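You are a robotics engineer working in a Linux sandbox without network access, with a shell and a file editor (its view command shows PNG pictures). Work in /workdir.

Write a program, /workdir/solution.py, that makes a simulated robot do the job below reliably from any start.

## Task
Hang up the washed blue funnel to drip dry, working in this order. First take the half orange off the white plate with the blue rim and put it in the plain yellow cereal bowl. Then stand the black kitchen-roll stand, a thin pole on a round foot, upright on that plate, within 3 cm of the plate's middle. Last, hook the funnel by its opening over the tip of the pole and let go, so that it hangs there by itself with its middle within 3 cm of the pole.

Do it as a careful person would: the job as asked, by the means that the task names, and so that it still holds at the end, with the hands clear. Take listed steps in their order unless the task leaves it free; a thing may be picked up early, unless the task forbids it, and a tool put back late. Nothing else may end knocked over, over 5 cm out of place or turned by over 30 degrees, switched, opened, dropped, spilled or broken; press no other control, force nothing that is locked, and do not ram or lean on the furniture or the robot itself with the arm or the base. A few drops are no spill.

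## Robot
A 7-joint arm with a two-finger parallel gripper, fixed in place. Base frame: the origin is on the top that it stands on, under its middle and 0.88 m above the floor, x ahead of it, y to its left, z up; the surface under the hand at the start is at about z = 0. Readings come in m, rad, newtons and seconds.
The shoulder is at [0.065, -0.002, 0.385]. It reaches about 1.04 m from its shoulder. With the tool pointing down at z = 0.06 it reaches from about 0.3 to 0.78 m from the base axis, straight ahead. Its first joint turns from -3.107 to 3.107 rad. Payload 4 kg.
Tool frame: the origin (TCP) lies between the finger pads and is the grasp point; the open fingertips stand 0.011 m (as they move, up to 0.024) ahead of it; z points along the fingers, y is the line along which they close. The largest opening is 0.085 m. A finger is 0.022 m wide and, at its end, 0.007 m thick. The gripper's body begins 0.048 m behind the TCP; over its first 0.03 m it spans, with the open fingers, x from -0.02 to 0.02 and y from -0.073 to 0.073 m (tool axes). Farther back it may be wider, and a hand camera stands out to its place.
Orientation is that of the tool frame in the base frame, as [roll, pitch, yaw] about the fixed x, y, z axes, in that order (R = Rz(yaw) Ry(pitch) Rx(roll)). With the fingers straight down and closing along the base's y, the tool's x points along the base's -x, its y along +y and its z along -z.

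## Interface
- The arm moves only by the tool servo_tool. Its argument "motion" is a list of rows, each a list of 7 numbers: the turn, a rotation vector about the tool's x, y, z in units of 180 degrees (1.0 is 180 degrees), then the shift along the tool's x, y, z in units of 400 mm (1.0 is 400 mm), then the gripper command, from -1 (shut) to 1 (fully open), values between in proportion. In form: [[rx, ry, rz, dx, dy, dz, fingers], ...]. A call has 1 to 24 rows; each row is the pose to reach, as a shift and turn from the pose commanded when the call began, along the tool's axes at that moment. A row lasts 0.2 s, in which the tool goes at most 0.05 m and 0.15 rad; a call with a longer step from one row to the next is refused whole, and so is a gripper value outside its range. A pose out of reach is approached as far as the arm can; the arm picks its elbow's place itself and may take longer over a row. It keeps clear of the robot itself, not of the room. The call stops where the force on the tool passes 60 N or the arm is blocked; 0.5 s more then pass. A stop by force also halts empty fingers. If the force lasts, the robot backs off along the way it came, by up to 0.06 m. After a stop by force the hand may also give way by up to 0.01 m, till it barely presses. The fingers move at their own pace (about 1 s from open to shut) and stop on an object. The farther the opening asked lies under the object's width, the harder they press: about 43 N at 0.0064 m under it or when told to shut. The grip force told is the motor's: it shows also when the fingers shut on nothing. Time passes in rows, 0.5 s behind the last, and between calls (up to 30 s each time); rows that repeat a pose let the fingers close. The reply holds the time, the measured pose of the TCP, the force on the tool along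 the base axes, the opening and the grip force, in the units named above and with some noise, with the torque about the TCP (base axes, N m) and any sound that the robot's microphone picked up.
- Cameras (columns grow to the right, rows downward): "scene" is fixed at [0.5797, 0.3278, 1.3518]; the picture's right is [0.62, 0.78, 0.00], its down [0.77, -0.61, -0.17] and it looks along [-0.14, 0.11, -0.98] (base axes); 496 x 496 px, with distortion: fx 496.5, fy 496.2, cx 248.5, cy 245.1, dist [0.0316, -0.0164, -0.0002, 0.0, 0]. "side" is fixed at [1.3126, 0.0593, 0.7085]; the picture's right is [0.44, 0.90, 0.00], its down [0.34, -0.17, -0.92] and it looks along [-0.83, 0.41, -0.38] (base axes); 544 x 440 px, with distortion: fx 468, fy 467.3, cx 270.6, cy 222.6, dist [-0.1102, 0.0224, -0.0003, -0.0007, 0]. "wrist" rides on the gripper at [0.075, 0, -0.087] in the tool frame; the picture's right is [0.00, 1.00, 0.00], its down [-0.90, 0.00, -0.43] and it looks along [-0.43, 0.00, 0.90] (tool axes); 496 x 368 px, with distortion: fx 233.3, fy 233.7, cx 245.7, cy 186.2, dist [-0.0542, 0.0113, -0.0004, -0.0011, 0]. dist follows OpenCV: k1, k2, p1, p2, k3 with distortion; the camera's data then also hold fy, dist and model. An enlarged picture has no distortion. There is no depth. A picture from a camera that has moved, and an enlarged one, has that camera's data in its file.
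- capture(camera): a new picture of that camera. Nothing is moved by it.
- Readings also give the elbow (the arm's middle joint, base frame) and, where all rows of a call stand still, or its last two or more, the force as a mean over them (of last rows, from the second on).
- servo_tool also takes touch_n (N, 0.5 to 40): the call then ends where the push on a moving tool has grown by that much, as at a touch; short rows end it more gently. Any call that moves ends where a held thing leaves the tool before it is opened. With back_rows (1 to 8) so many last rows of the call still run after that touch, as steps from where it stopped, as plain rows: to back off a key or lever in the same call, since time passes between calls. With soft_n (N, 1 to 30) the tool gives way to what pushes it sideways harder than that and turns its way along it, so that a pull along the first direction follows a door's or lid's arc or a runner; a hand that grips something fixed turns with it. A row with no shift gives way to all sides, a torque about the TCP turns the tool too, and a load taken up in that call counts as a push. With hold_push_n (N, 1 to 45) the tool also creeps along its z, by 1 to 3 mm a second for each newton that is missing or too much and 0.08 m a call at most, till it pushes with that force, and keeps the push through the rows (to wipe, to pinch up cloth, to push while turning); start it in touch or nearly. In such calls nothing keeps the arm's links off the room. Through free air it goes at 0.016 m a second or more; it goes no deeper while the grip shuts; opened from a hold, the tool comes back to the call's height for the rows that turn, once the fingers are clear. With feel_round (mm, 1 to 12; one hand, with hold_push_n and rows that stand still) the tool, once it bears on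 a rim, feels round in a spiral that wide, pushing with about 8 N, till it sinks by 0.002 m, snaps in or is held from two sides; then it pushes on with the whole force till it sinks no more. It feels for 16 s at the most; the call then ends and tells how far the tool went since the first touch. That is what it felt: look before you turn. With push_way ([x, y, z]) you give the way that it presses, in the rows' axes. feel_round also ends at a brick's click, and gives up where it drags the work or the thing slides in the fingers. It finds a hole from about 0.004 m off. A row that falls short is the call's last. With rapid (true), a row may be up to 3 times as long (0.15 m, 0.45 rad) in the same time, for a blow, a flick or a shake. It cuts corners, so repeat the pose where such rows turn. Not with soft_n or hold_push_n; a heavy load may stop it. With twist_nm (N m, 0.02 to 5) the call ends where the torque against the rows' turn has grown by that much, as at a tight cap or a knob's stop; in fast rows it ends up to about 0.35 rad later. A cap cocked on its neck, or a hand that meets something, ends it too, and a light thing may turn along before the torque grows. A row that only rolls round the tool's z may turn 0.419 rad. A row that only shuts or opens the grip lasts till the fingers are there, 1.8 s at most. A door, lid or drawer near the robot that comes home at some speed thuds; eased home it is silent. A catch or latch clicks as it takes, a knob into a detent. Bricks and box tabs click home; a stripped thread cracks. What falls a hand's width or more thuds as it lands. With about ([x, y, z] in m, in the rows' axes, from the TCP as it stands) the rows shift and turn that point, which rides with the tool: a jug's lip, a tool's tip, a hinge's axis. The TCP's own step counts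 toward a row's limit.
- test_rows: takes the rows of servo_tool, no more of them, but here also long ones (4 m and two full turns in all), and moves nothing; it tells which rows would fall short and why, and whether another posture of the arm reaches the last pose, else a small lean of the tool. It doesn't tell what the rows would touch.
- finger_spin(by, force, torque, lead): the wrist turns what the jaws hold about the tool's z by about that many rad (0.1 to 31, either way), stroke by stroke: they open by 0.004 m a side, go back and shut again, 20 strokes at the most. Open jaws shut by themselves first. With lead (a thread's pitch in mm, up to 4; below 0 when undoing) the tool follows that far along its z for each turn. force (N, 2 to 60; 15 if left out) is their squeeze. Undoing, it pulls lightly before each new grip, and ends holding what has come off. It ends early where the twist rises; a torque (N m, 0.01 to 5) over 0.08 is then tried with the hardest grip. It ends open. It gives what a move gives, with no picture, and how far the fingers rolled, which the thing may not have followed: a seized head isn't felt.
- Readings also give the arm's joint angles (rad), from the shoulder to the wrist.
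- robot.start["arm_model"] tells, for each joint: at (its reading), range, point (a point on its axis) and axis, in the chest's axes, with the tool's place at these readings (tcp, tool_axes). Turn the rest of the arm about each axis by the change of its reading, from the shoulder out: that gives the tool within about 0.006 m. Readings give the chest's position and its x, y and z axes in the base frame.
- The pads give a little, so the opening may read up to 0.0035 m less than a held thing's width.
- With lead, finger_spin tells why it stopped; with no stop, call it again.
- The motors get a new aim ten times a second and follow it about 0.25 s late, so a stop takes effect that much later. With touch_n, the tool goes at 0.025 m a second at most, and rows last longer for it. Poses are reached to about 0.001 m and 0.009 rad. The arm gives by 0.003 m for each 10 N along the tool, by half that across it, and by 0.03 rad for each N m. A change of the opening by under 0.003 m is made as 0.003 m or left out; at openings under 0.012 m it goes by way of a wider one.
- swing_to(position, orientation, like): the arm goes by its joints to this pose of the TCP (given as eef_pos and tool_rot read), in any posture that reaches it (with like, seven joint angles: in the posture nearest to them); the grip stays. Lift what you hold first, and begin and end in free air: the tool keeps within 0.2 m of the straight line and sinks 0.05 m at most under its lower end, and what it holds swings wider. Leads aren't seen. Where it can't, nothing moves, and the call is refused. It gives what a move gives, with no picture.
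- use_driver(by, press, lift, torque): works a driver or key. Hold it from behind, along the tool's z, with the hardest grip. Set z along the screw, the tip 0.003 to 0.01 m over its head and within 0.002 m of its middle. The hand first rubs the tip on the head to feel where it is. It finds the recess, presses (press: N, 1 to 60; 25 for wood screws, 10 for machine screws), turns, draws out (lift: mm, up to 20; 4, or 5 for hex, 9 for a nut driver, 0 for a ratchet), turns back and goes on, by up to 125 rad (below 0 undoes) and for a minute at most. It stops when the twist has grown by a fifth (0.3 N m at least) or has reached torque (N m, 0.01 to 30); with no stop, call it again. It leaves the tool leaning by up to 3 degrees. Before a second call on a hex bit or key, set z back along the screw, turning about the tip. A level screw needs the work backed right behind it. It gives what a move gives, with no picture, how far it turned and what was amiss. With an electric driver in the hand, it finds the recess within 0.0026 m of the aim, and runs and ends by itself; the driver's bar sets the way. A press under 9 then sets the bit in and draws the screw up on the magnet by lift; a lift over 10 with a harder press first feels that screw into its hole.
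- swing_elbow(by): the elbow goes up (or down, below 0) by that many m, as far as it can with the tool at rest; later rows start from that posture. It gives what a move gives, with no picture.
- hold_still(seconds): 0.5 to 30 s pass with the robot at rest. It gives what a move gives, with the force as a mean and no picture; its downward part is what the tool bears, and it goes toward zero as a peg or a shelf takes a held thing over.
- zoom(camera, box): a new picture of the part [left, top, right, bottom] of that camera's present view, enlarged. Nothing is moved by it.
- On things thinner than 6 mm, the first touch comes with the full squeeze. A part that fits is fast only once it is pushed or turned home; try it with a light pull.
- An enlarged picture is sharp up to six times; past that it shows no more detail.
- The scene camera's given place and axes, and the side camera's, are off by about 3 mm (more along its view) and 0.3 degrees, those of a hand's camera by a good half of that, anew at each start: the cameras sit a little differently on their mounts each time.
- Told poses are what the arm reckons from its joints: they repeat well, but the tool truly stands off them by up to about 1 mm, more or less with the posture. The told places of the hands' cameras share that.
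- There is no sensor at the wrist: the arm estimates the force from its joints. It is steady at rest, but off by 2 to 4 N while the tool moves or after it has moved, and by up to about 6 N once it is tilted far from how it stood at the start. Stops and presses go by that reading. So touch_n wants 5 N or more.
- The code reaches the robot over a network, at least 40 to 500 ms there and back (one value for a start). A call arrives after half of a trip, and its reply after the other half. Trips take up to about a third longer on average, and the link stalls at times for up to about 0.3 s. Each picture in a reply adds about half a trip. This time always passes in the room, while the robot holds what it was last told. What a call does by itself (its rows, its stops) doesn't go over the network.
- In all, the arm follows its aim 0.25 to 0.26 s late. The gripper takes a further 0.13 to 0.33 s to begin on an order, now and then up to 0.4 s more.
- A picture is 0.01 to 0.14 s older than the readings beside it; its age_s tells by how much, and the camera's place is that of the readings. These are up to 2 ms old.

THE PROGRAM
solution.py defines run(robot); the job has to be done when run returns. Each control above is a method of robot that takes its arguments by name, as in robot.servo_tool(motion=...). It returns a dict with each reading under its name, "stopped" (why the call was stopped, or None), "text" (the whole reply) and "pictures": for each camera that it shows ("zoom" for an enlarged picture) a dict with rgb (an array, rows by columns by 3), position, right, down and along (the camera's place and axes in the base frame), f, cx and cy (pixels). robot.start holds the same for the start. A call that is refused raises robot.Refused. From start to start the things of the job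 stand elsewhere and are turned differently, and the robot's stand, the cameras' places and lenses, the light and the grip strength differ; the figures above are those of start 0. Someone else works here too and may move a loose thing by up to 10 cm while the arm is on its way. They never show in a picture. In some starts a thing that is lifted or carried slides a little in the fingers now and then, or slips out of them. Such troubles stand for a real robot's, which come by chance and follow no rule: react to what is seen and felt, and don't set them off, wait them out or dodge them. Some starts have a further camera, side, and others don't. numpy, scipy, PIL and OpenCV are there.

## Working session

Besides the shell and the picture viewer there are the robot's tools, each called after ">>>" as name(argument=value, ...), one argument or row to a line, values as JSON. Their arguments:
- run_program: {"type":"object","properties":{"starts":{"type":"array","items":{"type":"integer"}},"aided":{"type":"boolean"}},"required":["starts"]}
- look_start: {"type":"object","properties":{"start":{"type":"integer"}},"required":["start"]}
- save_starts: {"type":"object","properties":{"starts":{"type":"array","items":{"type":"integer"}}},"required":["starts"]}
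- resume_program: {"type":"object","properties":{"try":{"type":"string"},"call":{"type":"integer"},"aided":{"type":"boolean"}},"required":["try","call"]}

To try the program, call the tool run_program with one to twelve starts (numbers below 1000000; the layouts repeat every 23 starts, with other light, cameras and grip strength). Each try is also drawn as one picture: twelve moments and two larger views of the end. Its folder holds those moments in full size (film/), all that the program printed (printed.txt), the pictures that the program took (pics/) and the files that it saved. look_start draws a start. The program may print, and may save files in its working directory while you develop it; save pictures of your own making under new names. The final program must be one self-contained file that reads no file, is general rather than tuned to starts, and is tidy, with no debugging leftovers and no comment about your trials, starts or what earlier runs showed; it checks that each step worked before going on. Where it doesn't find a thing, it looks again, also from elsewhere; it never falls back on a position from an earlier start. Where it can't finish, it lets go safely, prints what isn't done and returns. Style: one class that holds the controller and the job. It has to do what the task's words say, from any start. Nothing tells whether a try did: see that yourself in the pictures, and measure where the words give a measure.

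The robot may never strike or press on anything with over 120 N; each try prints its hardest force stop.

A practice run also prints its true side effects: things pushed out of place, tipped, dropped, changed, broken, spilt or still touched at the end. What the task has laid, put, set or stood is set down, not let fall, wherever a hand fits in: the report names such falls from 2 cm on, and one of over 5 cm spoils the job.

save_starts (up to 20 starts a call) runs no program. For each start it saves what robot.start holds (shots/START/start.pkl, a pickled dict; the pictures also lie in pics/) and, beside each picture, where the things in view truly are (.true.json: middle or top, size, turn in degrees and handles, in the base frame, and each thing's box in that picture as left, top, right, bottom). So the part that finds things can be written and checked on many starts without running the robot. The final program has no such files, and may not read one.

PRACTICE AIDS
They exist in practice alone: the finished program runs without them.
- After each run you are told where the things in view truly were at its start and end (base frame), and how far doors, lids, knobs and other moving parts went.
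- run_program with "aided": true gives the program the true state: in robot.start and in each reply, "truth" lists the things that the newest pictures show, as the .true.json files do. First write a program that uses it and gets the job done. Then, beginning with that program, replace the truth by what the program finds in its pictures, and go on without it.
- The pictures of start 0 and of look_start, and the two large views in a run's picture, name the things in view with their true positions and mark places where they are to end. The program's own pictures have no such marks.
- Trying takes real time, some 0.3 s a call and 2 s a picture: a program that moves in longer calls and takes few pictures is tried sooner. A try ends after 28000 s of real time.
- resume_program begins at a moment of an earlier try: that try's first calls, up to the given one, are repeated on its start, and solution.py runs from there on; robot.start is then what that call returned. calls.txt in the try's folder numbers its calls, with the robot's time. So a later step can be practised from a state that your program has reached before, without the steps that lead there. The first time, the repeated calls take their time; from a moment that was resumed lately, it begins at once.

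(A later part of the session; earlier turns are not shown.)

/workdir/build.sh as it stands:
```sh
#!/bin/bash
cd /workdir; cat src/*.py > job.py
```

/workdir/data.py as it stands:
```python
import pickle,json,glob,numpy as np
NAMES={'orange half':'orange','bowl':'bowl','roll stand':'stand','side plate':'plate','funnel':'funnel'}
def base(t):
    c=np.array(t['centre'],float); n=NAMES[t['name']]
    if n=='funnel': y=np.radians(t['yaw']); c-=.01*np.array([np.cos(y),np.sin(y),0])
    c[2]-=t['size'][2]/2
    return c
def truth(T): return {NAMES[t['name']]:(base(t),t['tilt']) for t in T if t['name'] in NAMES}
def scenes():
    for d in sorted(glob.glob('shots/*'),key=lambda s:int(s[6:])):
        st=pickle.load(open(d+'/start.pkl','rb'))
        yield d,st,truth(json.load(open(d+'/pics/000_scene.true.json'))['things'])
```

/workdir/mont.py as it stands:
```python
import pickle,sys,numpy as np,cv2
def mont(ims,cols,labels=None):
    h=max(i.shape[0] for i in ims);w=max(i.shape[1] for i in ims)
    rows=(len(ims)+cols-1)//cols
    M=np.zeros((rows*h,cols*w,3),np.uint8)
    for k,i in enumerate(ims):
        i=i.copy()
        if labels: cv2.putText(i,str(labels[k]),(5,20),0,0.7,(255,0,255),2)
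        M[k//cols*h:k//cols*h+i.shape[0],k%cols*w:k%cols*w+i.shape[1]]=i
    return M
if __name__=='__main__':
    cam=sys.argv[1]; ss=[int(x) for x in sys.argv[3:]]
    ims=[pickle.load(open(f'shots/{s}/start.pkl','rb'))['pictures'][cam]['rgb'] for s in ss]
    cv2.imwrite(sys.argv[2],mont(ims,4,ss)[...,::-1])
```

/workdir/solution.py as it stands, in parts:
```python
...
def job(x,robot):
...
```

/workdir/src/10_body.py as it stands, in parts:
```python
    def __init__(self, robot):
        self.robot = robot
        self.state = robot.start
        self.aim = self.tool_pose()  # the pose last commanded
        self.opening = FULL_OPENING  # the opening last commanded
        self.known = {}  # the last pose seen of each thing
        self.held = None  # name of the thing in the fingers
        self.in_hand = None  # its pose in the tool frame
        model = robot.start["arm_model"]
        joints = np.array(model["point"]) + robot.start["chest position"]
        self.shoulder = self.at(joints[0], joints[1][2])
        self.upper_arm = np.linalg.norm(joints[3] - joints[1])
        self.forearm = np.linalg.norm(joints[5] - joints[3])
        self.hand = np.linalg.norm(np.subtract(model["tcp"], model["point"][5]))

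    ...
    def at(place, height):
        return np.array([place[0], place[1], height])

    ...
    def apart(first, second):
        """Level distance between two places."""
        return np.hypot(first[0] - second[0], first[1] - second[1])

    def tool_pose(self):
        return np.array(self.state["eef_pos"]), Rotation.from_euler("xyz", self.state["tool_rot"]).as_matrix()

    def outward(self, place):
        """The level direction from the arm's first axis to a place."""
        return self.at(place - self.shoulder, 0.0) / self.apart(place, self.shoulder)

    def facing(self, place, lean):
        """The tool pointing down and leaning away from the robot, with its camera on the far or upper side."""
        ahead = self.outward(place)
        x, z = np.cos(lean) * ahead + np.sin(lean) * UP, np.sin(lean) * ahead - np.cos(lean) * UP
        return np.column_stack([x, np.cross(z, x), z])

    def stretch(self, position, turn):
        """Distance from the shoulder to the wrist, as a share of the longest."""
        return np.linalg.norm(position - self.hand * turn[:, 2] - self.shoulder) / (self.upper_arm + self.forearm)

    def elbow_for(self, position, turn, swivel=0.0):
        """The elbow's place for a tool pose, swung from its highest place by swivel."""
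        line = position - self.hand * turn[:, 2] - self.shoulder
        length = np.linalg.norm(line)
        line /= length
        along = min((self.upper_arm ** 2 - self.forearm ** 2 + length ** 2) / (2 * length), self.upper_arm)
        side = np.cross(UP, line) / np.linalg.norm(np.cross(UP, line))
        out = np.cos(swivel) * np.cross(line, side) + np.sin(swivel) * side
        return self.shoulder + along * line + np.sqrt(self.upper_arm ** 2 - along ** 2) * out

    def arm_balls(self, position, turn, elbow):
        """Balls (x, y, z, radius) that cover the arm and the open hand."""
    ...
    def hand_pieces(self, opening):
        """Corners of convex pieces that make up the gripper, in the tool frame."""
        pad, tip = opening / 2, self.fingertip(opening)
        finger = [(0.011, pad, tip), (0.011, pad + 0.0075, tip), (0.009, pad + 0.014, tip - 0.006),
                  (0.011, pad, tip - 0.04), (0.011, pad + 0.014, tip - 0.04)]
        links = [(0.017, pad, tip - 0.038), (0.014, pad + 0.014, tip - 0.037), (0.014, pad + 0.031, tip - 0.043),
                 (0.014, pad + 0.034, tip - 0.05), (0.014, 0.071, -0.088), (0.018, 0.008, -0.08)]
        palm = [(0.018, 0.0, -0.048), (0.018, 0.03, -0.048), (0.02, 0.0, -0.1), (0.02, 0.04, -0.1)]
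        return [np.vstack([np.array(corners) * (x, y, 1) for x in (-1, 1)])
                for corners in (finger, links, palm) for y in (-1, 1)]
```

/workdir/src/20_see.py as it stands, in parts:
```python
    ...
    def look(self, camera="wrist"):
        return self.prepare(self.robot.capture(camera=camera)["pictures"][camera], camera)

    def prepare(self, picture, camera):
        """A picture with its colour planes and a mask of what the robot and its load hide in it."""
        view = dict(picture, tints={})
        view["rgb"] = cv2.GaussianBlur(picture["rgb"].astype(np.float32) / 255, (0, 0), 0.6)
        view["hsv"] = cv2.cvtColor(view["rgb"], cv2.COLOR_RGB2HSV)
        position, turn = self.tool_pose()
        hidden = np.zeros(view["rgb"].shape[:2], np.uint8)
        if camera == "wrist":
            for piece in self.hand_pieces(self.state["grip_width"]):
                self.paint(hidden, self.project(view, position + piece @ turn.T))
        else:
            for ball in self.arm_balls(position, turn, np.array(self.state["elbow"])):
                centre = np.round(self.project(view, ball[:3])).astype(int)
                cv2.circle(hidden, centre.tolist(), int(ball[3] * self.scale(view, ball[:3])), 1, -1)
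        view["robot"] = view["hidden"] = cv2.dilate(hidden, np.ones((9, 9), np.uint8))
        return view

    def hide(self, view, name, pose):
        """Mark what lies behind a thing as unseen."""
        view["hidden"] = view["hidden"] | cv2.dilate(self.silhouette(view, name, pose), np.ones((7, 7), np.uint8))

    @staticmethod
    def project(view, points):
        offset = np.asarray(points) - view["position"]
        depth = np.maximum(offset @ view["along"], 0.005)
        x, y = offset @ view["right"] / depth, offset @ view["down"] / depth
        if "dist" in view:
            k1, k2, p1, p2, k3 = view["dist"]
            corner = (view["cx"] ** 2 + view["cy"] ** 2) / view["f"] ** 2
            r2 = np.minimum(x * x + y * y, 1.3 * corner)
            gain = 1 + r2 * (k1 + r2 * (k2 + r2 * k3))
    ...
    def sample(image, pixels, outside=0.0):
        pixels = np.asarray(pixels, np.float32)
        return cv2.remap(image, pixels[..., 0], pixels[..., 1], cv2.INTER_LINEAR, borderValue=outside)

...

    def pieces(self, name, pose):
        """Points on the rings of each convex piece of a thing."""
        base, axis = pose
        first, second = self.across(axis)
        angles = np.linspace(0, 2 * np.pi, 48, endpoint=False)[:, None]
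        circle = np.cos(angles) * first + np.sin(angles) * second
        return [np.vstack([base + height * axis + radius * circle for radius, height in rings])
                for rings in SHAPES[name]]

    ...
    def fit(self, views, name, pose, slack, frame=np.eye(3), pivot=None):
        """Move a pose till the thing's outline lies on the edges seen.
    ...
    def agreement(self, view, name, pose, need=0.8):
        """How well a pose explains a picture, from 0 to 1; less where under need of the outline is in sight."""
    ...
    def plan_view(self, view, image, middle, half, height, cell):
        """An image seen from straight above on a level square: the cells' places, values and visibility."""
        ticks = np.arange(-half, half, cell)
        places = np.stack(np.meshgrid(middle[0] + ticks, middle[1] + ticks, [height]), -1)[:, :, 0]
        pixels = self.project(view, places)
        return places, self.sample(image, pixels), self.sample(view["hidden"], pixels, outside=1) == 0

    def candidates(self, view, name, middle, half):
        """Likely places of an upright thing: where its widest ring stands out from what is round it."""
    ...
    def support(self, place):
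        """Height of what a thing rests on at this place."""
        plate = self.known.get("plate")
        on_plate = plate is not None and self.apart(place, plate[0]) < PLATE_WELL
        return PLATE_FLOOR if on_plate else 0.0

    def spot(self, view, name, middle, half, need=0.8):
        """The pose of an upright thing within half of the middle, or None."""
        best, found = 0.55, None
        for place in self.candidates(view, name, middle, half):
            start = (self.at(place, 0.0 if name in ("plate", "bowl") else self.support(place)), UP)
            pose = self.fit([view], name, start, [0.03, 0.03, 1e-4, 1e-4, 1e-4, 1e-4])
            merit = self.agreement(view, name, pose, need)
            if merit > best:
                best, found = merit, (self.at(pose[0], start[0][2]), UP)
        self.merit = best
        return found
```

View /workdir/tmp/a.png

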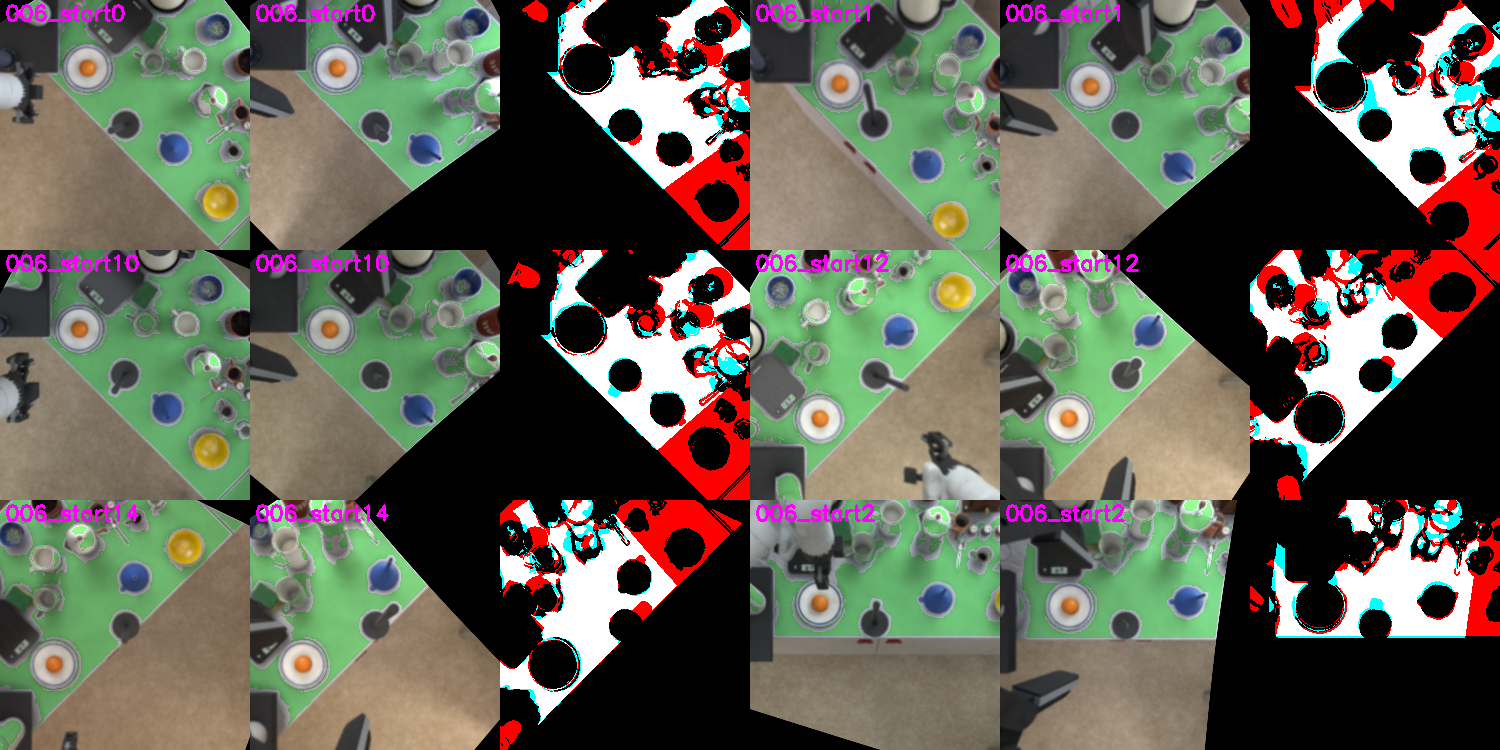

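```bash
cd /workdir; cp solution.py proto_aided.py
cat > src/00_head.py <<'E'
"""Hang a funnel up to dry: half orange into the bowl, roll stand onto the plate, funnel over the pole.

All five things are solids of revolution. Each is found by colour and then measured by fitting its
outline to the edges in a picture. A thing's pose is a pair (base, axis): the middle of its underside
and the unit vector up its axis. A tool pose is a pair (position, turn), the turn as a matrix.
Lengths are in metres, angles in radians.
"""
import itertools

import cv2
import numpy as np
from scipy.spatial.distance import cdist
from scipy.spatial.transform import Rotation

UP = np.array([0.0, 0.0, 1.0])

# Shapes: convex pieces, each a list of rings (radius, height above the base).
SHAPES = {
    "plate": [[(0.0825, 0.0145)]],  # the middle of its blue band
    "bowl": [[(0.0635, 0.06), (0.052, 0.024), (0.035, 0.0)]],
    "orange": [[(0.0345, 0.0), (0.0333, 0.009), (0.0299, 0.0175), (0.0244, 0.0247), (0.0172, 0.0303),
                (0.009, 0.0338), (0.001, 0.035)]],
    "funnel": [[(0.0575, 0.0), (0.0575, 0.006), (0.008, 0.072)], [(0.008, 0.072), (0.006, 0.125)]],
    "stand": [[(0.0547, 0.005), (0.0547, 0.0)], [(0.0108, 0.005), (0.0108, 0.3)]],
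}
HUES = {"orange": (12, 37), "bowl": (38, 64), "funnel": (205, 240)}  # degrees
BOWL_INSIDE = np.array([(0.0, 0.005), (0.033, 0.005), (0.049, 0.024), (0.0605, 0.061), (0.069, 0.061), (0.07, 0.0)])
PLATE_RADIUS, PLATE_WELL, PLATE_FLOOR = 0.09, 0.06, 0.0075
FUNNEL_SEAT = 0.066  # how deep the pole's tip goes into the funnel

# Grips: the TCP's height above the base, the widths that a good grip reads, and the slide that it can afford.
GRIP_HEIGHT = {"orange": 0.018, "stand": 0.264, "funnel": 0.101}
GRIP_WIDTH = {"orange": (0.045, 0.076), "stand": (0.016, 0.027), "funnel": (0.008, 0.026)}
GRIP_RESERVE = {"orange": 0.012, "stand": 0.03, "funnel": 0.025}
# How a thing can sit off in the fingers: shifts along, and turns about, the tool's axes.
GRIP_SLACK = {"orange": (0.004, 0.002, 0.01, 0.02, 0.05, 0.01),
              "stand": (0.003, 0.001, 0.02, 0.02, 0.2, 0.01),
              "funnel": (0.004, 0.001, 0.01, 0.04, 0.2, 0.01)}
FULL_OPENING, BOWL_OPENING = 0.085, 0.077

CRUISE = 0.42  # a TCP height that clears the pole, also with the funnel on it
CLUTTER = 0.22  # a height that clears the kitchenware round the job
HOVER = 0.09  # how far above a grip the hand stops to look
TOUCH = 6.0  # newtons
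CELL = 0.004  # of the map of the counter


class FunnelJob:
    """The controller and the job. A step that fails raises RuntimeError and is tried afresh."""

E
python3 - <<'E'
s=open('/workdir/src/10_body.py').read()
s=s.replace('''        self.aim = self.tool_pose()  # the pose last commanded
''','')
s=s.replace('''        self.in_hand = None  # its pose in the tool frame
''','''        self.in_hand = None  # its pose in the tool frame
        self.map_corner = self.map_room = None  # the map of the bare counter
''')
s=s.replace('''    def elbow_for(''','''    def downward(self, position):
        """The tool pointing as straight down as the arm's reach allows."""
        for lean in sorted(np.radians(np.arange(-30, 70)), key=abs):
            turn = self.facing(position, lean)
            if 0.366 < self.stretch(position, turn) < 0.973:
                return turn
        raise RuntimeError("a place is out of reach")

    @staticmethod
    def swing(first, second):
        """The smallest turn that takes one unit vector to another."""
        axis = np.cross(first, second)
        sine = max(np.linalg.norm(axis), 1e-9)
        return Rotation.from_rotvec(axis / sine * np.arctan2(sine, first @ second)).as_matrix()

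    def elbow_for(''')
s=s.replace('def elbow_for(self, position, turn, swivel=0.0):','def elbow_for(self, position, turn, swivel):')
s=s.replace('''        return [np.vstack([np.array(corners) * (x, y, 1) for x in (-1, 1)])
                for corners in (finger, links, palm) for y in (-1, 1)]
''','''        plug = np.array(list(itertools.product((-0.052, -0.02), (-0.02, 0.02), (-0.12, -0.083))))
        return [np.vstack([np.array(corners) * (x, y, 1) for x in (-1, 1)])
                for corners in (finger, links, palm) for y in (-1, 1)] + [plug]

''')
open('/workdir/src/10_body.py','w').write(s)
s=open('/workdir/src/20_see.py').read()
s=s.replace('''        view["robot"] = view["hidden"] = cv2.dilate''','''        view["hidden"] = cv2.dilate''')
s=s.replace("a mask of what the robot and its load hide in it","a mask of what the robot hides in it")
a=s.index('    def spot(')
s=s[:a]+'''    def spot(self, view, name, middle, half, need=0.8):
        """The pose of a thing that stands within half of the middle, or None."""
        best, found = 0.55, None
        for place in self.candidates(view, name, middle, half):
            floor = 0.0 if name in ("plate", "bowl") else self.support(place)
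            starts = [(self.at(place, floor), UP)]
            if name == "orange":
                starts.append((self.at(place, floor + self.height(name)), -UP))
            for start in starts:
                base, _ = self.fit([view], name, start, [0.03, 0.03, 1e-4, 1e-4, 1e-4, 1e-4])
                pose = (self.at(base, start[0][2]), start[1])
                merit = self.agreement(view, name, pose, need)
                if merit > best:
                    best, found = merit, pose
        return found

    def map_counter(self, views):
        """Map how far each place is from whatever is neither bare counter nor one of the job's things."""
        middle, bare = self.known["stand"][0], False
        for view in views:
            for name, pose in self.known.items():
                self.hide(view, name, pose)
            places, rgb, seen = self.plan_view(view, cv2.GaussianBlur(view["rgb"], (0, 0), 1), middle, 0.7, 0.0, CELL)
            beside = seen & (np.abs(np.linalg.norm(places - middle, axis=2) - 0.085) < 0.015)
            if beside.any():
                ratio = np.log((rgb + 0.01) / (np.median(rgb[beside], axis=0) + 0.01))
                light = ratio.mean(axis=2)
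                bare |= (seen & (np.abs(ratio - light[..., None]).max(axis=2) < 0.05) & (np.abs(light) < 0.5)
                         & (np.hypot(*np.gradient(light)) < 0.04))
        for name, (base, _) in self.known.items():
            bare |= np.linalg.norm(places[..., :2] - base[:2], axis=2) < self.radius(name) + 0.025
        bare = cv2.morphologyEx(bare.astype(np.uint8), cv2.MORPH_CLOSE, np.ones((2, 2), np.uint8))
        self.map_corner, self.map_room = places[0, 0], cv2.distanceTransform(bare, cv2.DIST_L2, 5) * CELL

    def room(self, places):
        """The radius of bare counter round each of an array of rows of places."""
        return self.sample(self.map_room, (places - self.map_corner)[..., :2] / CELL)

'''
s=s.replace('''    def pieces(self, name, pose):''','''    @staticmethod
    def radius(name):
        return PLATE_RADIUS if name == "plate" else SHAPES[name][0][0][0]

    @staticmethod
    def height(name):
        return max(height for piece in SHAPES[name] for _, height in piece)

    def pieces(self, name, pose):''')
open('/workdir/src/20_see.py','w').write(s)
E
cat > src/30_plan.py <<'E'
    # ---------------------------------------------------------------- planning

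    @staticmethod
    def steps(first, second, length):
        """Tool poses from one to another, no more than length, or three times that in radians, apart."""
        shift, spin = second[0] - first[0], Rotation.from_matrix(first[1].T @ second[1]).as_rotvec()
        count = 1 + int(max(np.linalg.norm(shift), np.linalg.norm(spin) / 3) / length)
        return [(first[0] + share * shift, first[1] @ Rotation.from_rotvec(share * spin).as_matrix())
                for share in np.arange(1, count + 1) / count]

    def sweep(self, route):
        """Balls that cover the arm and its load along a list of tool poses."""
        balls = []
        for first, second in zip(route, route[1:]):
            for position, turn in self.steps(first, second, 0.02):
                balls += [self.arm_balls(position, turn, self.elbow_for(position, turn, swivel))
                          for swivel in (-0.3, 0.3)]
                if self.held:
                    load = position + np.vstack(self.pieces(self.held, self.in_hand))[::4] @ turn.T
                    balls.append(np.column_stack([load, np.full(len(load), 0.005)]))
        return np.vstack(balls)

    @staticmethod
    def gaps(balls, name, places):
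        """For an upright thing at each of these places: the level gap to the balls, less a margin."""
        rings = np.vstack([np.linspace(first, second, 16) for piece in SHAPES[name]
                           for first, second in zip(piece, piece[1:] + piece[:1])])
        chords = (balls[:, 3:] + 0.012) ** 2 - (balls[:, 2:3] - places[0, 2] - rings[:, 1]) ** 2
        keep_out = np.where(chords > 0, rings[:, 0] + np.sqrt(np.abs(chords)), -np.inf).max(axis=1)
        near = np.isfinite(keep_out)
        return np.min(cdist(places[:, :2], balls[near, :2]) - keep_out[near], axis=1, initial=1.0)

    def in_the_way(self, route, among=("stand", "funnel")):
        """Those of the tall things that the arm or its load would meet along a list of tool poses."""
        balls = self.sweep(route)
        return [name for name in among
                if name != self.held and name in self.known and self.gaps(balls, name, self.known[name][0][None])[0] < 0]

    def overhead(self, position, turn):
        """A tool pose at cruising height above this one, drawn in as far as the arm's reach needs."""
        position = self.at(position, max(position[2], CRUISE))
        while self.stretch(position, turn) > 0.973 and self.apart(position, self.shoulder) > 0.3:
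            position = position - 0.01 * self.outward(position)
        return position, turn

    def parking(self, name, balls=None):
        """A near place on the bare counter for a thing, clear of the others and of the balls, or None."""
        start, radius = self.at(self.known[name][0], 0.0), self.radius(name)
        ticks = np.arange(-0.25, 0.255, 0.01)
        places = start + np.array(list(itertools.product(ticks, ticks, [0.0])))
        ways = start + np.linspace(0, 1, 20)[:, None, None] * (places - start)
        room = self.room(ways)
        spare = np.minimum(room[-1] - radius, room.min(axis=0) - min(radius, room[0, 0]) + 0.02)
        for other, (base, _) in self.known.items():
            if other != name:
                distances = np.linalg.norm(ways[..., :2] - base[:2], axis=2)
                spare = np.minimum(spare, distances[-1] - radius - self.radius(other) - 0.015)
                if balls is not None:
                    spare = np.minimum(spare, distances.min(axis=0) - radius - self.radius(other) + 0.01)
        if balls is not None:
            spare = np.minimum(spare, self.gaps(balls, name, places))
        merit = np.minimum(spare, 0.02) - 0.04 * np.linalg.norm(places - start, axis=1)
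        merit[spare < -0.006] = -np.inf
        return places[np.argmax(merit)] if np.isfinite(merit.max()) else None

    def grip_pose(self, name):
        base, axis = self.known[name]
        if axis[2] < 0:  # the orange, cut face up
            position = base - 0.004 * UP
        else:
            position = base + GRIP_HEIGHT[name] * axis
        turn = self.downward(position)
        if name == "orange":
            return position + 0.011 * abs(turn[2, 0]) * UP, turn
        return position, self.swing(UP, axis) @ turn

    def hold_pose(self, place, turn):
        """The tool pose nearest to this turn that holds the load level, with its underside at the place."""
        offset, axis = self.in_hand
        way_up = np.sign((turn @ axis)[2])
        turn = self.swing(turn @ axis, way_up * UP) @ turn
        return place + (way_up < 0) * self.height(self.held) * UP - turn @ offset, turn

    def bowl_vantage(self):
        """A tool pose from which the hand's camera sees the bowl past the orange."""
        bowl = self.known["bowl"][0]
        return self.at(bowl - 0.16 * self.outward(bowl), 0.18), self.facing(bowl, 0.6)

    def release_pose(self, in_hand):
        """The tool pose within reach that brings the orange lowest into the bowl, the hand clear of the rim."""
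        bowl = self.known["bowl"][0]
        hand = np.vstack([np.linspace(first, second, 10) for opening in (0.066, BOWL_OPENING)
                          for piece in self.hand_pieces(opening) for first, second in itertools.combinations(piece, 2)])
        points = np.vstack([hand, *self.pieces("orange", in_hand)])
        margins = np.where(np.arange(len(points)) < len(hand), 0.002, 0.0)
        lowest, best = np.inf, None
        for lean in np.radians(np.arange(0, 70, 2)):
            turn = self.facing(bowl, lean)
            turned, middle = points @ turn.T, turn @ (in_hand[0] + 0.013 * in_hand[1])
            for shift in np.arange(-0.04, 0.01, 0.002)[:, None] * self.outward(bowl):
                radii = np.linalg.norm((turned + shift)[:, :2], axis=1)
                height = np.max(np.interp(radii + margins, *BOWL_INSIDE.T) + margins - turned[:, 2])
                position, off_middle = self.at(bowl + shift, height), self.apart(shift, -middle)
                cost = height + middle[2] + 0.1 * off_middle
                if cost < lowest and off_middle < 0.025 and self.stretch(position, turn) < 0.995:
                    lowest, best = cost, (position, turn)
        if best is None:
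            raise RuntimeError("the bowl is out of reach")
        return best

E
cat > src/40_move.py <<'E'
    # ---------------------------------------------------------------- moving

    def servo(self, poses, **options):
        position, turn = self.tool_pose()
        rows = [[*Rotation.from_matrix(turn.T @ pose[1]).as_rotvec() / np.pi, *turn.T @ (pose[0] - position) / 0.4,
                 2 * self.opening / FULL_OPENING - 1] for pose in poses]
        self.state = self.robot.servo_tool(motion=np.array(rows).tolist(), **options)

    def move(self, position, turn, pace=0.04, guarded=False):
        """Go to a tool pose in a straight line. A guarded move ends at a touch, and tells whether it did."""
        poses = self.steps(self.tool_pose(), (position, turn), pace)
        for first in range(0, len(poses), 23):
            leg = poses[first:first + 23]
            self.servo(leg + leg[-1:], **({"touch_n": TOUCH} if guarded else {}))
            stopped = self.state["stopped"]
            if self.held and self.state["grip_width"] < GRIP_WIDTH[self.held][0]:
                raise RuntimeError(f"the {self.held} has slipped out of the fingers")
            if stopped and guarded and "changed by as much as was asked" in stopped:
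                return True
            if stopped:
                raise RuntimeError(f"a move was stopped: {stopped}")
        if np.linalg.norm(self.tool_pose()[0] - position) > 0.015:
            raise RuntimeError("a move fell short")
        return False

    def fingers(self, opening):
        self.opening = opening
        self.servo([self.tool_pose()] * 3)

    def rise(self, by, pace=0.02):
        position, turn = self.tool_pose()
        self.move(position + by * UP, turn, pace)

    def travel(self, position, turn, low=False):
        """Go to a tool pose: straight where that is clear and short, high or asked for, else over the top."""
        start, goal = self.tool_pose(), (position, turn)
        straight = low or self.apart(start[0], position) < 0.12 or min(start[0][2], position[2]) > CLUTTER + 0.1
        route = [start, goal]
        if not straight or self.in_the_way(route):
            route = [start, self.overhead(*start), self.overhead(*goal), goal]
        for first, second in zip(route, route[1:]):
            if len(self.steps(first, second, 0.001)) > 1:
                self.move(*second)

    def go_to_lookout(self, place):
        """Swing the empty hand high over the way to a place, the arm in its working posture."""
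        ahead = self.outward(place)
        position = self.at(self.shoulder + 0.42 * ahead, 0.48)
        self.state = self.robot.swing_to(
            position=position.tolist(),
            orientation=Rotation.from_matrix(self.facing(position, 0.3)).as_euler("xyz").tolist(),
            like=[float(np.arctan2(ahead[1], ahead[0])), 0.2, 0.0, 1.4, 0.0, 1.3, 0.0])
        self.fingers(FULL_OPENING)

E
cat > src/50_handle.py <<'E'
    # ---------------------------------------------------------------- keeping track of the things

    def notice(self, view, name, need=0.8):
        """Look for a thing in a picture, first near where it was, and tell whether it is there."""
        pose = self.spot(view, name, self.known[name][0], 0.14, need) if name in self.known else None
        pose = pose or self.spot(view, name, self.shoulder, 1.15)
        if pose:
            self.known[name] = pose
        return pose is not None

    def search(self, names):
        """Look for things with the fixed camera and the hand's, from one lookout after another."""
        missing = list(names)
        places = [self.known[name][0] for name in (*names, *SHAPES) if name in self.known]
        ahead = self.outward(places[0]) if places else np.array([1.0, 0.0, 0.0])
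        self.travel(*self.overhead(*self.tool_pose()))
        for bearing in (0.0, 0.6, 0.0, -0.6, -1.2):
            position = self.at(self.shoulder + 0.45 * Rotation.from_rotvec(bearing * UP).apply(ahead), 0.48)
            self.travel(position, self.facing(position, 0.3 + 0.2 * (bearing == 0)))
            for camera in ("wrist", "scene"):
                view = self.look(camera)
                missing = [name for name in missing if not self.notice(view, name)]
                if not missing:
                    return
        raise LookupError(f"the {missing[0]} is nowhere to be seen")

    def survey(self):
        """Find all the things, and map the counter."""
        scene = self.prepare(self.state["pictures"]["scene"], "scene")
        found = [name for name in SHAPES if self.notice(scene, name)]
        self.go_to_lookout(np.mean([self.known[name][0] for name in found] or [(1.0, 0.0, 0.0)], axis=0))
        views = [self.look("scene"), self.look()]
        for view, name in itertools.product(views, SHAPES):
            self.notice(view, name)
        missing = [name for name in SHAPES if name not in self.known]
        if missing:
            self.search(missing)
        self.map_counter(views)

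    def has_moved(self, name, limit):
        """Look at a thing from here, and tell whether it is off by more than the limit, or not in sight."""
        before = self.known[name][0]
        view = self.check_load() if self.held else self.look()
        return not self.notice(view, name, 0.4) or self.apart(self.known[name][0], before) > limit

    def load_pose(self):
        position, turn = self.tool_pose()
        return position + turn @ self.in_hand[0], turn @ self.in_hand[1]

    def check_load(self):
        """Measure how the load sits in the fingers. Gives the picture, with the load masked out."""
        view, name = self.look(), self.held
        (position, turn), (base, axis) = self.tool_pose(), self.load_pose()
        best, found = 0.0, None
        for slide, tilt in itertools.product((0.0, 0.015, 0.035), (0.0, -0.08, 0.08, -0.16, 0.16)):
            swing = Rotation.from_rotvec(tilt * turn[:, 1]).as_matrix()
            start = (position + swing @ (base - position - slide * np.sign(axis[2]) * axis), swing @ axis)
            pose = self.fit([view], name, start, GRIP_SLACK[name], turn, position)
            merit = self.agreement(view, name, pose, 0.4)
            if merit > best:
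                best, found = merit, pose
            if best > 0.8:
                break
        if best < 0.45:
            raise RuntimeError(f"the {name} does not sit in the fingers as it should")
        self.in_hand = (turn.T @ (found[0] - position), turn.T @ found[1])
        self.known[name] = found
        self.hide(view, name, found)
        return view

    def slide(self):
        """How far the load has slid out from its place in the fingers."""
        return -self.in_hand[0] @ self.in_hand[1] - GRIP_HEIGHT[self.held]

    # ---------------------------------------------------------------- handling

    def pick(self, name):
        """Close in on a thing, looking again at each stage, and grip it."""
        self.fingers(FULL_OPENING)
        for _ in range(6):
            position, turn = self.grip_pose(name)
            self.travel(position + HOVER * UP, turn)
            before = self.known[name][0]
            if not self.notice(self.look(), name, 0.4):
                self.search([name])
            elif self.apart(self.known[name][0], before) < 0.008:
                position, turn = self.grip_pose(name)
                self.move(position + (HOVER - 0.02) * UP, turn)
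                self.move(position, turn, guarded=True)
                if self.tool_pose()[0][2] < position[2] + 0.005 and not self.has_moved(name, 0.005):
                    break
                self.move(position + HOVER * UP, turn)
        else:
            raise RuntimeError(f"the hand did not get round the {name}")
        self.fingers(0.0)
        least, most = GRIP_WIDTH[name]
        if not least < self.state["grip_width"] < most:
            raise RuntimeError(f"the fingers missed the {name}")
        (position, turn), (base, axis) = self.tool_pose(), self.known[name]
        self.held, self.in_hand = name, (turn.T @ (base - position) * (1, 0, 1), turn.T @ axis)

    def carry(self, place, hop, insist=False):
        """Bring the load's underside to a place: up first, then level, in hops with a look after each."""
        if self.room(np.linspace(self.load_pose()[0], place, 30)[None]).min() < 0.7 * self.radius(self.held):
            place = self.at(place, max(place[2], CLUTTER))
        for _ in range(30):
            base, _ = self.load_pose()
            underside = np.vstack(self.pieces(self.held, self.load_pose()))[:, 2].min()
            left = self.apart(base, place)
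            if not insist and self.slide() > GRIP_RESERVE[self.held] and left > 0.1:
                raise RuntimeError(f"the {self.held} has slid in the fingers")
            if underside < place[2] - 0.008:
                target = self.at(base, place[2])
            elif left > 0.004:
                target = self.at(base + (place - base) * min(1.0, hop / left), place[2])
            else:
                return
            self.move(*self.hold_pose(target, self.downward(self.tool_pose()[0] + target - base)), pace=0.02)
            self.check_load()
        raise RuntimeError(f"the {self.held} did not get to its place")

    def set_down(self, place):
        """Lower the load by feel till it rests with its underside at this place, let go and draw up."""
        position, turn = self.hold_pose(place, self.tool_pose()[1])
        if self.tool_pose()[0][2] > position[2] + 0.06:
            self.move(position + 0.05 * UP, turn)
        if not self.move(position - 0.015 * UP, turn, guarded=True):
            raise RuntimeError(f"the {self.held} did not come to rest")
        self.let_go(FULL_OPENING)
        self.rise(HOVER)

    def let_go(self, opening):
        if self.held:
            self.known[self.held] = self.load_pose()
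        self.held = None
        self.fingers(opening)

    def recover(self):
        """After a failed step: set down what is still held, draw up, and look for what may have strayed."""
        self.state = self.robot.hold_still(seconds=0.5)
        name = self.held
        if name and self.state["grip_width"] > GRIP_WIDTH[name][0]:
            self.known[name] = self.load_pose()
            place = self.parking(name)
            place = self.known[name][0] if place is None else place
            self.carry(self.at(place, max(self.known[name][0][2], 0.025)), 0.05, insist=True)
            self.set_down(self.at(place, self.support(place)))
        else:
            self.let_go(FULL_OPENING)
            self.rise(min(HOVER, max(0.0, CRUISE - self.tool_pose()[0][2])))
            if name:
                self.known[name] = (self.at(self.known[name][0], 0.0), UP)
                self.search([name])

E
cat > src/60_job.py <<'E'
    # ---------------------------------------------------------------- the job

    def clear_the_way(self):
        """Set the stand or the funnel aside where the arm, stretching for the bowl, would meet it."""
        position, turn = self.grip_pose("orange")
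        release = self.release_pose((GRIP_HEIGHT["orange"] * UP, -UP))
        vantage = self.bowl_vantage()
        fetch = [self.overhead(position, turn), (position, turn)]
        deliver = [vantage, (release[0] + 0.06 * UP, release[1]), release]
        lane = [(self.at(position, vantage[0][2]), turn), vantage]
        for name in dict.fromkeys(self.in_the_way(fetch) + self.in_the_way(deliver)):
            balls = np.vstack([self.sweep(fetch), self.sweep(deliver)])
            self.pick(name)
            place = self.parking(name, np.vstack([balls, self.sweep_empty(lane)]))
            place = self.parking(name, balls) if place is None else place
            if place is None:
                raise RuntimeError(f"there is no room to set the {name} aside")
            self.carry(place + 0.015 * UP, 0.06)
            self.set_down(place)
            self.notice(self.look(), name, 0.4)

    def sweep_empty(self, route):
        held, self.held = self.held, None
        balls = self.sweep(route)
        self.held = held
        return balls

    def orange_shows_in_bowl(self, view):
        """Tell whether the bowl's opening shows a good patch of the orange."""
        bowl = self.known["bowl"][0]
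        places, tint, seen = self.plan_view(view, self.tint(view, "orange"), bowl, 0.06, self.height("bowl"), 0.002)
        inside = seen & (np.linalg.norm(places[..., :2] - bowl[:2], axis=2) < 0.058)
        return tint[inside].sum() * 0.002 ** 2 > 0.0005

    def put_orange_in_bowl(self):
        self.clear_the_way()
        self.pick("orange")
        self.rise(0.03)
        self.check_load()
        self.rise(self.bowl_vantage()[0][2] - self.tool_pose()[0][2])
        for _ in range(5):
            self.travel(*self.bowl_vantage(), low=True)
            if self.has_moved("bowl", 0.025):
                continue
            position, turn = self.release_pose(self.in_hand)
            above = (position + 0.06 * UP, turn)
            if self.in_the_way([self.tool_pose(), above, (position, turn)], margin=0.003):
                raise RuntimeError("the way to the bowl is barred")
            self.move(*above, pace=0.03)
            self.move(position, turn, guarded=True)
            if self.tool_pose()[0][2] < position[2] + 0.012 and not self.has_moved("bowl", 0.012):
                break
            self.move(*above, pace=0.02)
        else:
            raise RuntimeError("the hand did not get into the bowl")
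        self.let_go(BOWL_OPENING)
        self.move(*above, pace=0.015)
        self.opening = FULL_OPENING
        self.move(self.at(position - 0.04 * self.outward(position), 0.17), turn)
        view = self.look()
        self.notice(view, "bowl", 0.4)
        if not self.orange_shows_in_bowl(view):
            self.search(["orange"])
            raise RuntimeError("the orange is not in the bowl")
        self.known["orange"] = (self.at(self.known["bowl"][0], BOWL_INSIDE[0, 1]), UP)

    def put_stand_on_plate(self):
        self.pick("stand")
        self.rise(0.01)
        self.notice(self.check_load(), "plate", 0.4)
        for _ in range(4):
            self.carry(self.at(self.known["plate"][0], 0.03), 0.05)
            if not self.has_moved("plate", 0.004):
                break
        else:
            raise RuntimeError("the plate is not under the stand")
        self.set_down(self.at(self.known["plate"][0], PLATE_FLOOR))
        view = self.look()
        if not (self.notice(view, "plate", 0.4) and self.notice(view, "stand", 0.4)):
            self.search(["plate", "stand"])

    def hang_funnel(self):
        self.pick("funnel")
        for _ in range(4):
            stand = self.known["stand"][0]
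            toward = self.at(self.load_pose()[0] - stand, 0.0) / self.apart(self.load_pose()[0], stand)
            beside, tip = stand + 0.2 * toward, stand + self.height("stand") * UP
            if self.load_pose()[0][2] < 0.1:
                self.carry(self.at(beside, 0.035), 0.15)
            sideways = Rotation.from_rotvec(-np.pi / 2 * UP).as_matrix() @ self.facing(stand, 0.0)
            self.move(*self.hold_pose(self.at(beside, tip[2] + 0.035), sideways))
            if not self.has_moved("stand", 0.02):
                break
        else:
            raise RuntimeError("the pole is not in sight")
        stand = self.known["stand"][0]
        tip = stand + self.height("stand") * UP
        self.move(*self.hold_pose(tip + 0.035 * UP, sideways), pace=0.03)
        self.check_load()
        self.move(*self.hold_pose(tip + 0.01 * UP, sideways), pace=0.02)
        self.set_down(tip - FUNNEL_SEAT * UP)
        self.check_hanging()

    def check_hanging(self):
        """Draw the hand well clear, and measure the funnel, the stand and the plate."""
        stand = self.known["stand"][0]
        position = self.at(stand + 0.15 * self.outward(stand), 0.5)
        self.move(position, self.facing(position, 0.0))
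        view = self.look()
        seat = stand + (self.height("stand") - FUNNEL_SEAT) * UP
        pose = self.fit([view], "funnel", (seat, UP), [0.01, 0.01, 0.005, 0.2, 0.2, 0.01])
        if self.agreement(view, "funnel", pose, 0.4) < 0.5:
            self.search(["funnel", "stand", "plate"])
            raise RuntimeError("the funnel does not hang on the pole")
        self.known["funnel"] = pose

    def steps_left(self):
        """The steps not done by what was last seen, each with the words for that."""
        (plate, _), (bowl, _), (orange, _), (funnel, mouth), (stand, pole) = (self.known[name] for name in SHAPES)
        steps = [(self.apart(orange, bowl) < 0.04, self.put_orange_in_bowl, "the half orange is not in the bowl"),
                 (self.apart(stand, plate) < 0.02 and pole[2] > 0.99, self.put_stand_on_plate,
                  "the stand is not upright on the plate"),
                 (funnel[2] > 0.2 and self.apart(funnel + 0.06 * mouth, stand) < 0.025, self.hang_funnel,
                  "the funnel does not hang on the pole")]
        return [(step, words) for done, step, words in steps if not done]

    def work(self):
        self.survey()
        for _ in range(12):
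            if not self.steps_left():
                break
            try:
                self.steps_left()[0][0]()
            except RuntimeError as trouble:
                print(f"Trying again: {trouble}.")
                self.recover()
        print("Not done: " + "; ".join(words for _, words in self.steps_left()) if self.steps_left() else "Done.")


def run(robot):
    FunnelJob(robot).work()
E
python3 - <<'E'
s=open('/workdir/src/30_plan.py').read()
s=s.replace("def gaps(balls, name, places):","def gaps(balls, name, places, margin=0.012):").replace("(balls[:, 3:] + 0.012)","(balls[:, 3:] + margin)")
s=s.replace('''    def in_the_way(self, route, among=("stand", "funnel")):''','''    def in_the_way(self, route, margin=0.012):''')
s=s.replace('''        return [name for name in among
                if name != self.held and name in self.known and self.gaps(balls, name, self.known[name][0][None])[0] < 0]''','''        return [name for name, (base, _) in self.known.items()
                if name in ("stand", "funnel") and name != self.held and self.gaps(balls, name, base[None], margin)[0] < 0]''')
open('/workdir/src/30_plan.py','w').write(s)
E
./build.sh; cat > t13.py <<'E'
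from data import *; import job,time,cv2,sys; from job import *
from mont import mont
class R: pass
ims=[];names=[]
for d,st,T in list(scenes())[:23]:
    r=R(); r.start=st; J=job.FunnelJob(r)
    vs=J.prepare(r.start['pictures']['scene'],'scene')
    for n in SHAPES: J.notice(vs,n)
    J.map_counter([vs])
    for n in SHAPES: J.known[n]=(T[n][0],UP)
    t0=time.time()
    position, turn = J.grip_pose("orange")
    release = J.release_pose((GRIP_HEIGHT["orange"] * UP, -UP)); t1=time.time()
    vantage = J.bowl_vantage()
    fetch = [J.overhead(position, turn), (position, turn)]
    deliver = [vantage, (release[0] + 0.06 * UP, release[1]), release]
    lane = [(J.at(position, vantage[0][2]), turn), vantage]
    b=J.known['bowl'][0]; u=J.outward(b); v=np.cross(UP,u); s=J.known['stand'][0]
    balls=np.vstack([J.sweep(fetch),J.sweep(deliver)]); b2=np.vstack([balls,J.sweep(lane)])
    p1=J.parking('stand',b2); p2=J.parking('stand',balls); p=p1 if p1 is not None else p2
    print(d,'d %.3f lean %.0f z %.3f dx %.3f'%(J.apart(b,J.shoulder),np.degrees(np.arccos(-release[1][2,2])),release[0][2],(release[0]-b)@u),J.in_the_way(fetch),J.in_the_way(deliver),J.in_the_way(lane),'lat %.3f'%((s-J.shoulder)@v),p1 is not None,None if p is None else 'to lat %.3f dd %.3f gap %.3f room %.3f'%((p-J.shoulder)@v,(p-s)@u,J.gaps(balls,'stand',p[None])[0],J.room(p[None,None])[0,0]),'t %.1f %.1f'%(t1-t0,time.time()-t1))
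    _,rgb,_=J.plan_view(vs,vs['rgb'],J.map_corner+.7,.7,0.,CELL); im=(rgb*255).astype(np.uint8); m=J.map_room[:im.shape[0],:im.shape[1]]>0; im[:m.shape[0],:m.shape[1]][m]=im[:m.shape[0],:m.shape[1]][m]*[.6,1,.6]
    px=lambda q:((q-J.map_corner)[:2]/CELL).astype(int).tolist()
    if p is not None: cv2.circle(im,px(p),14,(255,0,0),1)
    cv2.line(im,px(J.shoulder),px(b),(0,0,255),1)
    ims.append(im[50:300,50:300]); names.append(d[6:])
cv2.imwrite('tmp/a.png',mont(ims,6,names)[...,::-1])
E
python3 t13.py
```

```text
shots/0 d 0.979 lean 56 z 0.063 dx -0.008 [] ['stand'] ['stand'] lat 0.066 True to lat -0.119 dd 0.025 gap 0.043 room 0.085 t 0.2 0.3
shots/1 d 0.940 lean 44 z 0.057 dx -0.004 [] ['stand'] ['stand'] lat -0.016 True to lat -0.127 dd 0.038 gap 0.070 room 0.078 t 0.2 0.3
shots/2 d 0.974 lean 54 z 0.062 dx -0.006 [] ['stand'] ['stand'] lat 0.066 True to lat -0.130 dd 0.184 gap 0.061 room 0.059 t 0.2 0.3
shots/3 d 0.911 lean 38 z 0.056 dx 0.000 [] [] ['stand'] lat -0.064 True to lat -0.123 dd 0.086 gap 0.085 room 0.084 t 0.2 0.3
shots/4 d 0.965 lean 52 z 0.061 dx -0.002 [] ['stand'] ['stand'] lat -0.056 True to lat -0.101 dd -0.053 gap 0.030 room 0.054 t 0.2 0.3
shots/5 d 0.967 lean 52 z 0.061 dx -0.004 [] ['stand'] ['stand'] lat 0.083 True to lat 0.111 dd -0.000 gap 0.027 room 0.051 t 0.2 0.3
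shots/6 d 0.941 lean 44 z 0.057 dx -0.004 [] [] ['stand'] lat 0.022 True to lat -0.116 dd 0.145 gap 0.048 room 0.083 t 0.3 0.3
shots/7 d 0.973 lean 54 z 0.062 dx -0.006 [] ['stand'] ['stand'] lat 0.009 True to lat -0.120 dd 0.021 gap 0.044 room 0.075 t 0.2 0.3
shots/8 d 0.894 lean 34 z 0.055 dx 0.002 [] ['stand'] ['stand'] lat -0.027 True to lat -0.119 dd -0.011 gap 0.082 room 0.103 t 0.3 0.3
shots/9 d 0.969 lean 54 z 0.062 dx -0.002 [] ['stand'] ['stand'] lat 0.046 True to lat -0.124 dd -0.004 gap 0.049 room 0.113 t 0.2 0.4
shots/10 d 0.938 lean 44 z 0.057 dx 0.000 [] ['stand'] ['stand'] lat 0.032 True to lat -0.116 dd 0.037 gap 0.050 room 0.075 t 0.2 0.2
shots/11 d 0.894 lean 34 z 0.055 dx 0.002 [] [] ['stand'] lat 0.026 True to lat -0.124 dd 0.084 gap 0.098 room 0.095 t 0.3 0.3
shots/12 d 0.959 lean 50 z 0.060 dx -0.002 [] ['stand'] ['stand'] lat 0.004 True to lat -0.144 dd 0.015 gap 0.071 room 0.083 t 0.2 0.3
shots/13 d 0.943 lean 44 z 0.057 dx -0.004 [] ['stand'] ['stand'] lat 0.037 True to lat -0.118 dd 0.099 gap 0.051 room 0.076 t 0.3 0.3
shots/14 d 0.936 lean 42 z 0.057 dx -0.004 [] ['stand'] ['stand'] lat 0.048 True to lat -0.143 dd -0.001 gap 0.078 room 0.104 t 0.2 0.2
shots/15 d 0.974 lean 54 z 0.062 dx -0.006 [] ['stand'] ['stand'] lat 0.093 True to lat 0.114 dd 0.007 gap 0.021 room 0.059 t 0.2 0.3
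shots/16 d 0.960 lean 50 z 0.060 dx -0.002 [] ['stand'] ['stand'] lat -0.039 True to lat -0.116 dd 0.006 gap 0.044 room 0.081 t 0.2 0.3
shots/17 d 0.974 lean 54 z 0.062 dx -0.006 [] ['stand'] ['stand'] lat 0.045 True to lat -0.117 dd -0.017 gap 0.042 room 0.076 t 0.3 0.3
shots/18 d 0.870 lean 28 z 0.055 dx 0.002 [] [] ['stand'] lat -0.084 True to lat -0.124 dd 0.045 gap 0.122 room 0.077 t 0.3 0.2
shots/19 d 0.911 lean 38 z 0.056 dx 0.000 [] [] ['stand'] lat 0.014 True to lat -0.121 dd 0.013 gap 0.078 room 0.081 t 0.3 0.4
shots/20 d 0.880 lean 30 z 0.055 dx 0.002 [] [] ['stand'] lat 0.099 True to lat -0.122 dd 0.102 gap 0.091 room 0.080 t 0.3 0.4
shots/21 d 0.952 lean 48 z 0.059 dx -0.004 [] ['stand'] ['stand'] lat -0.001 True to lat -0.114 dd 0.029 gap 0.043 room 0.076 t 0.3 0.4
shots/22 d 0.966 lean 52 z 0.061 dx -0.004 [] ['stand'] ['stand'] lat 0.000 True to lat -0.121 dd 0.089 gap 0.047 room 0.078 t 0.2 0.3
```

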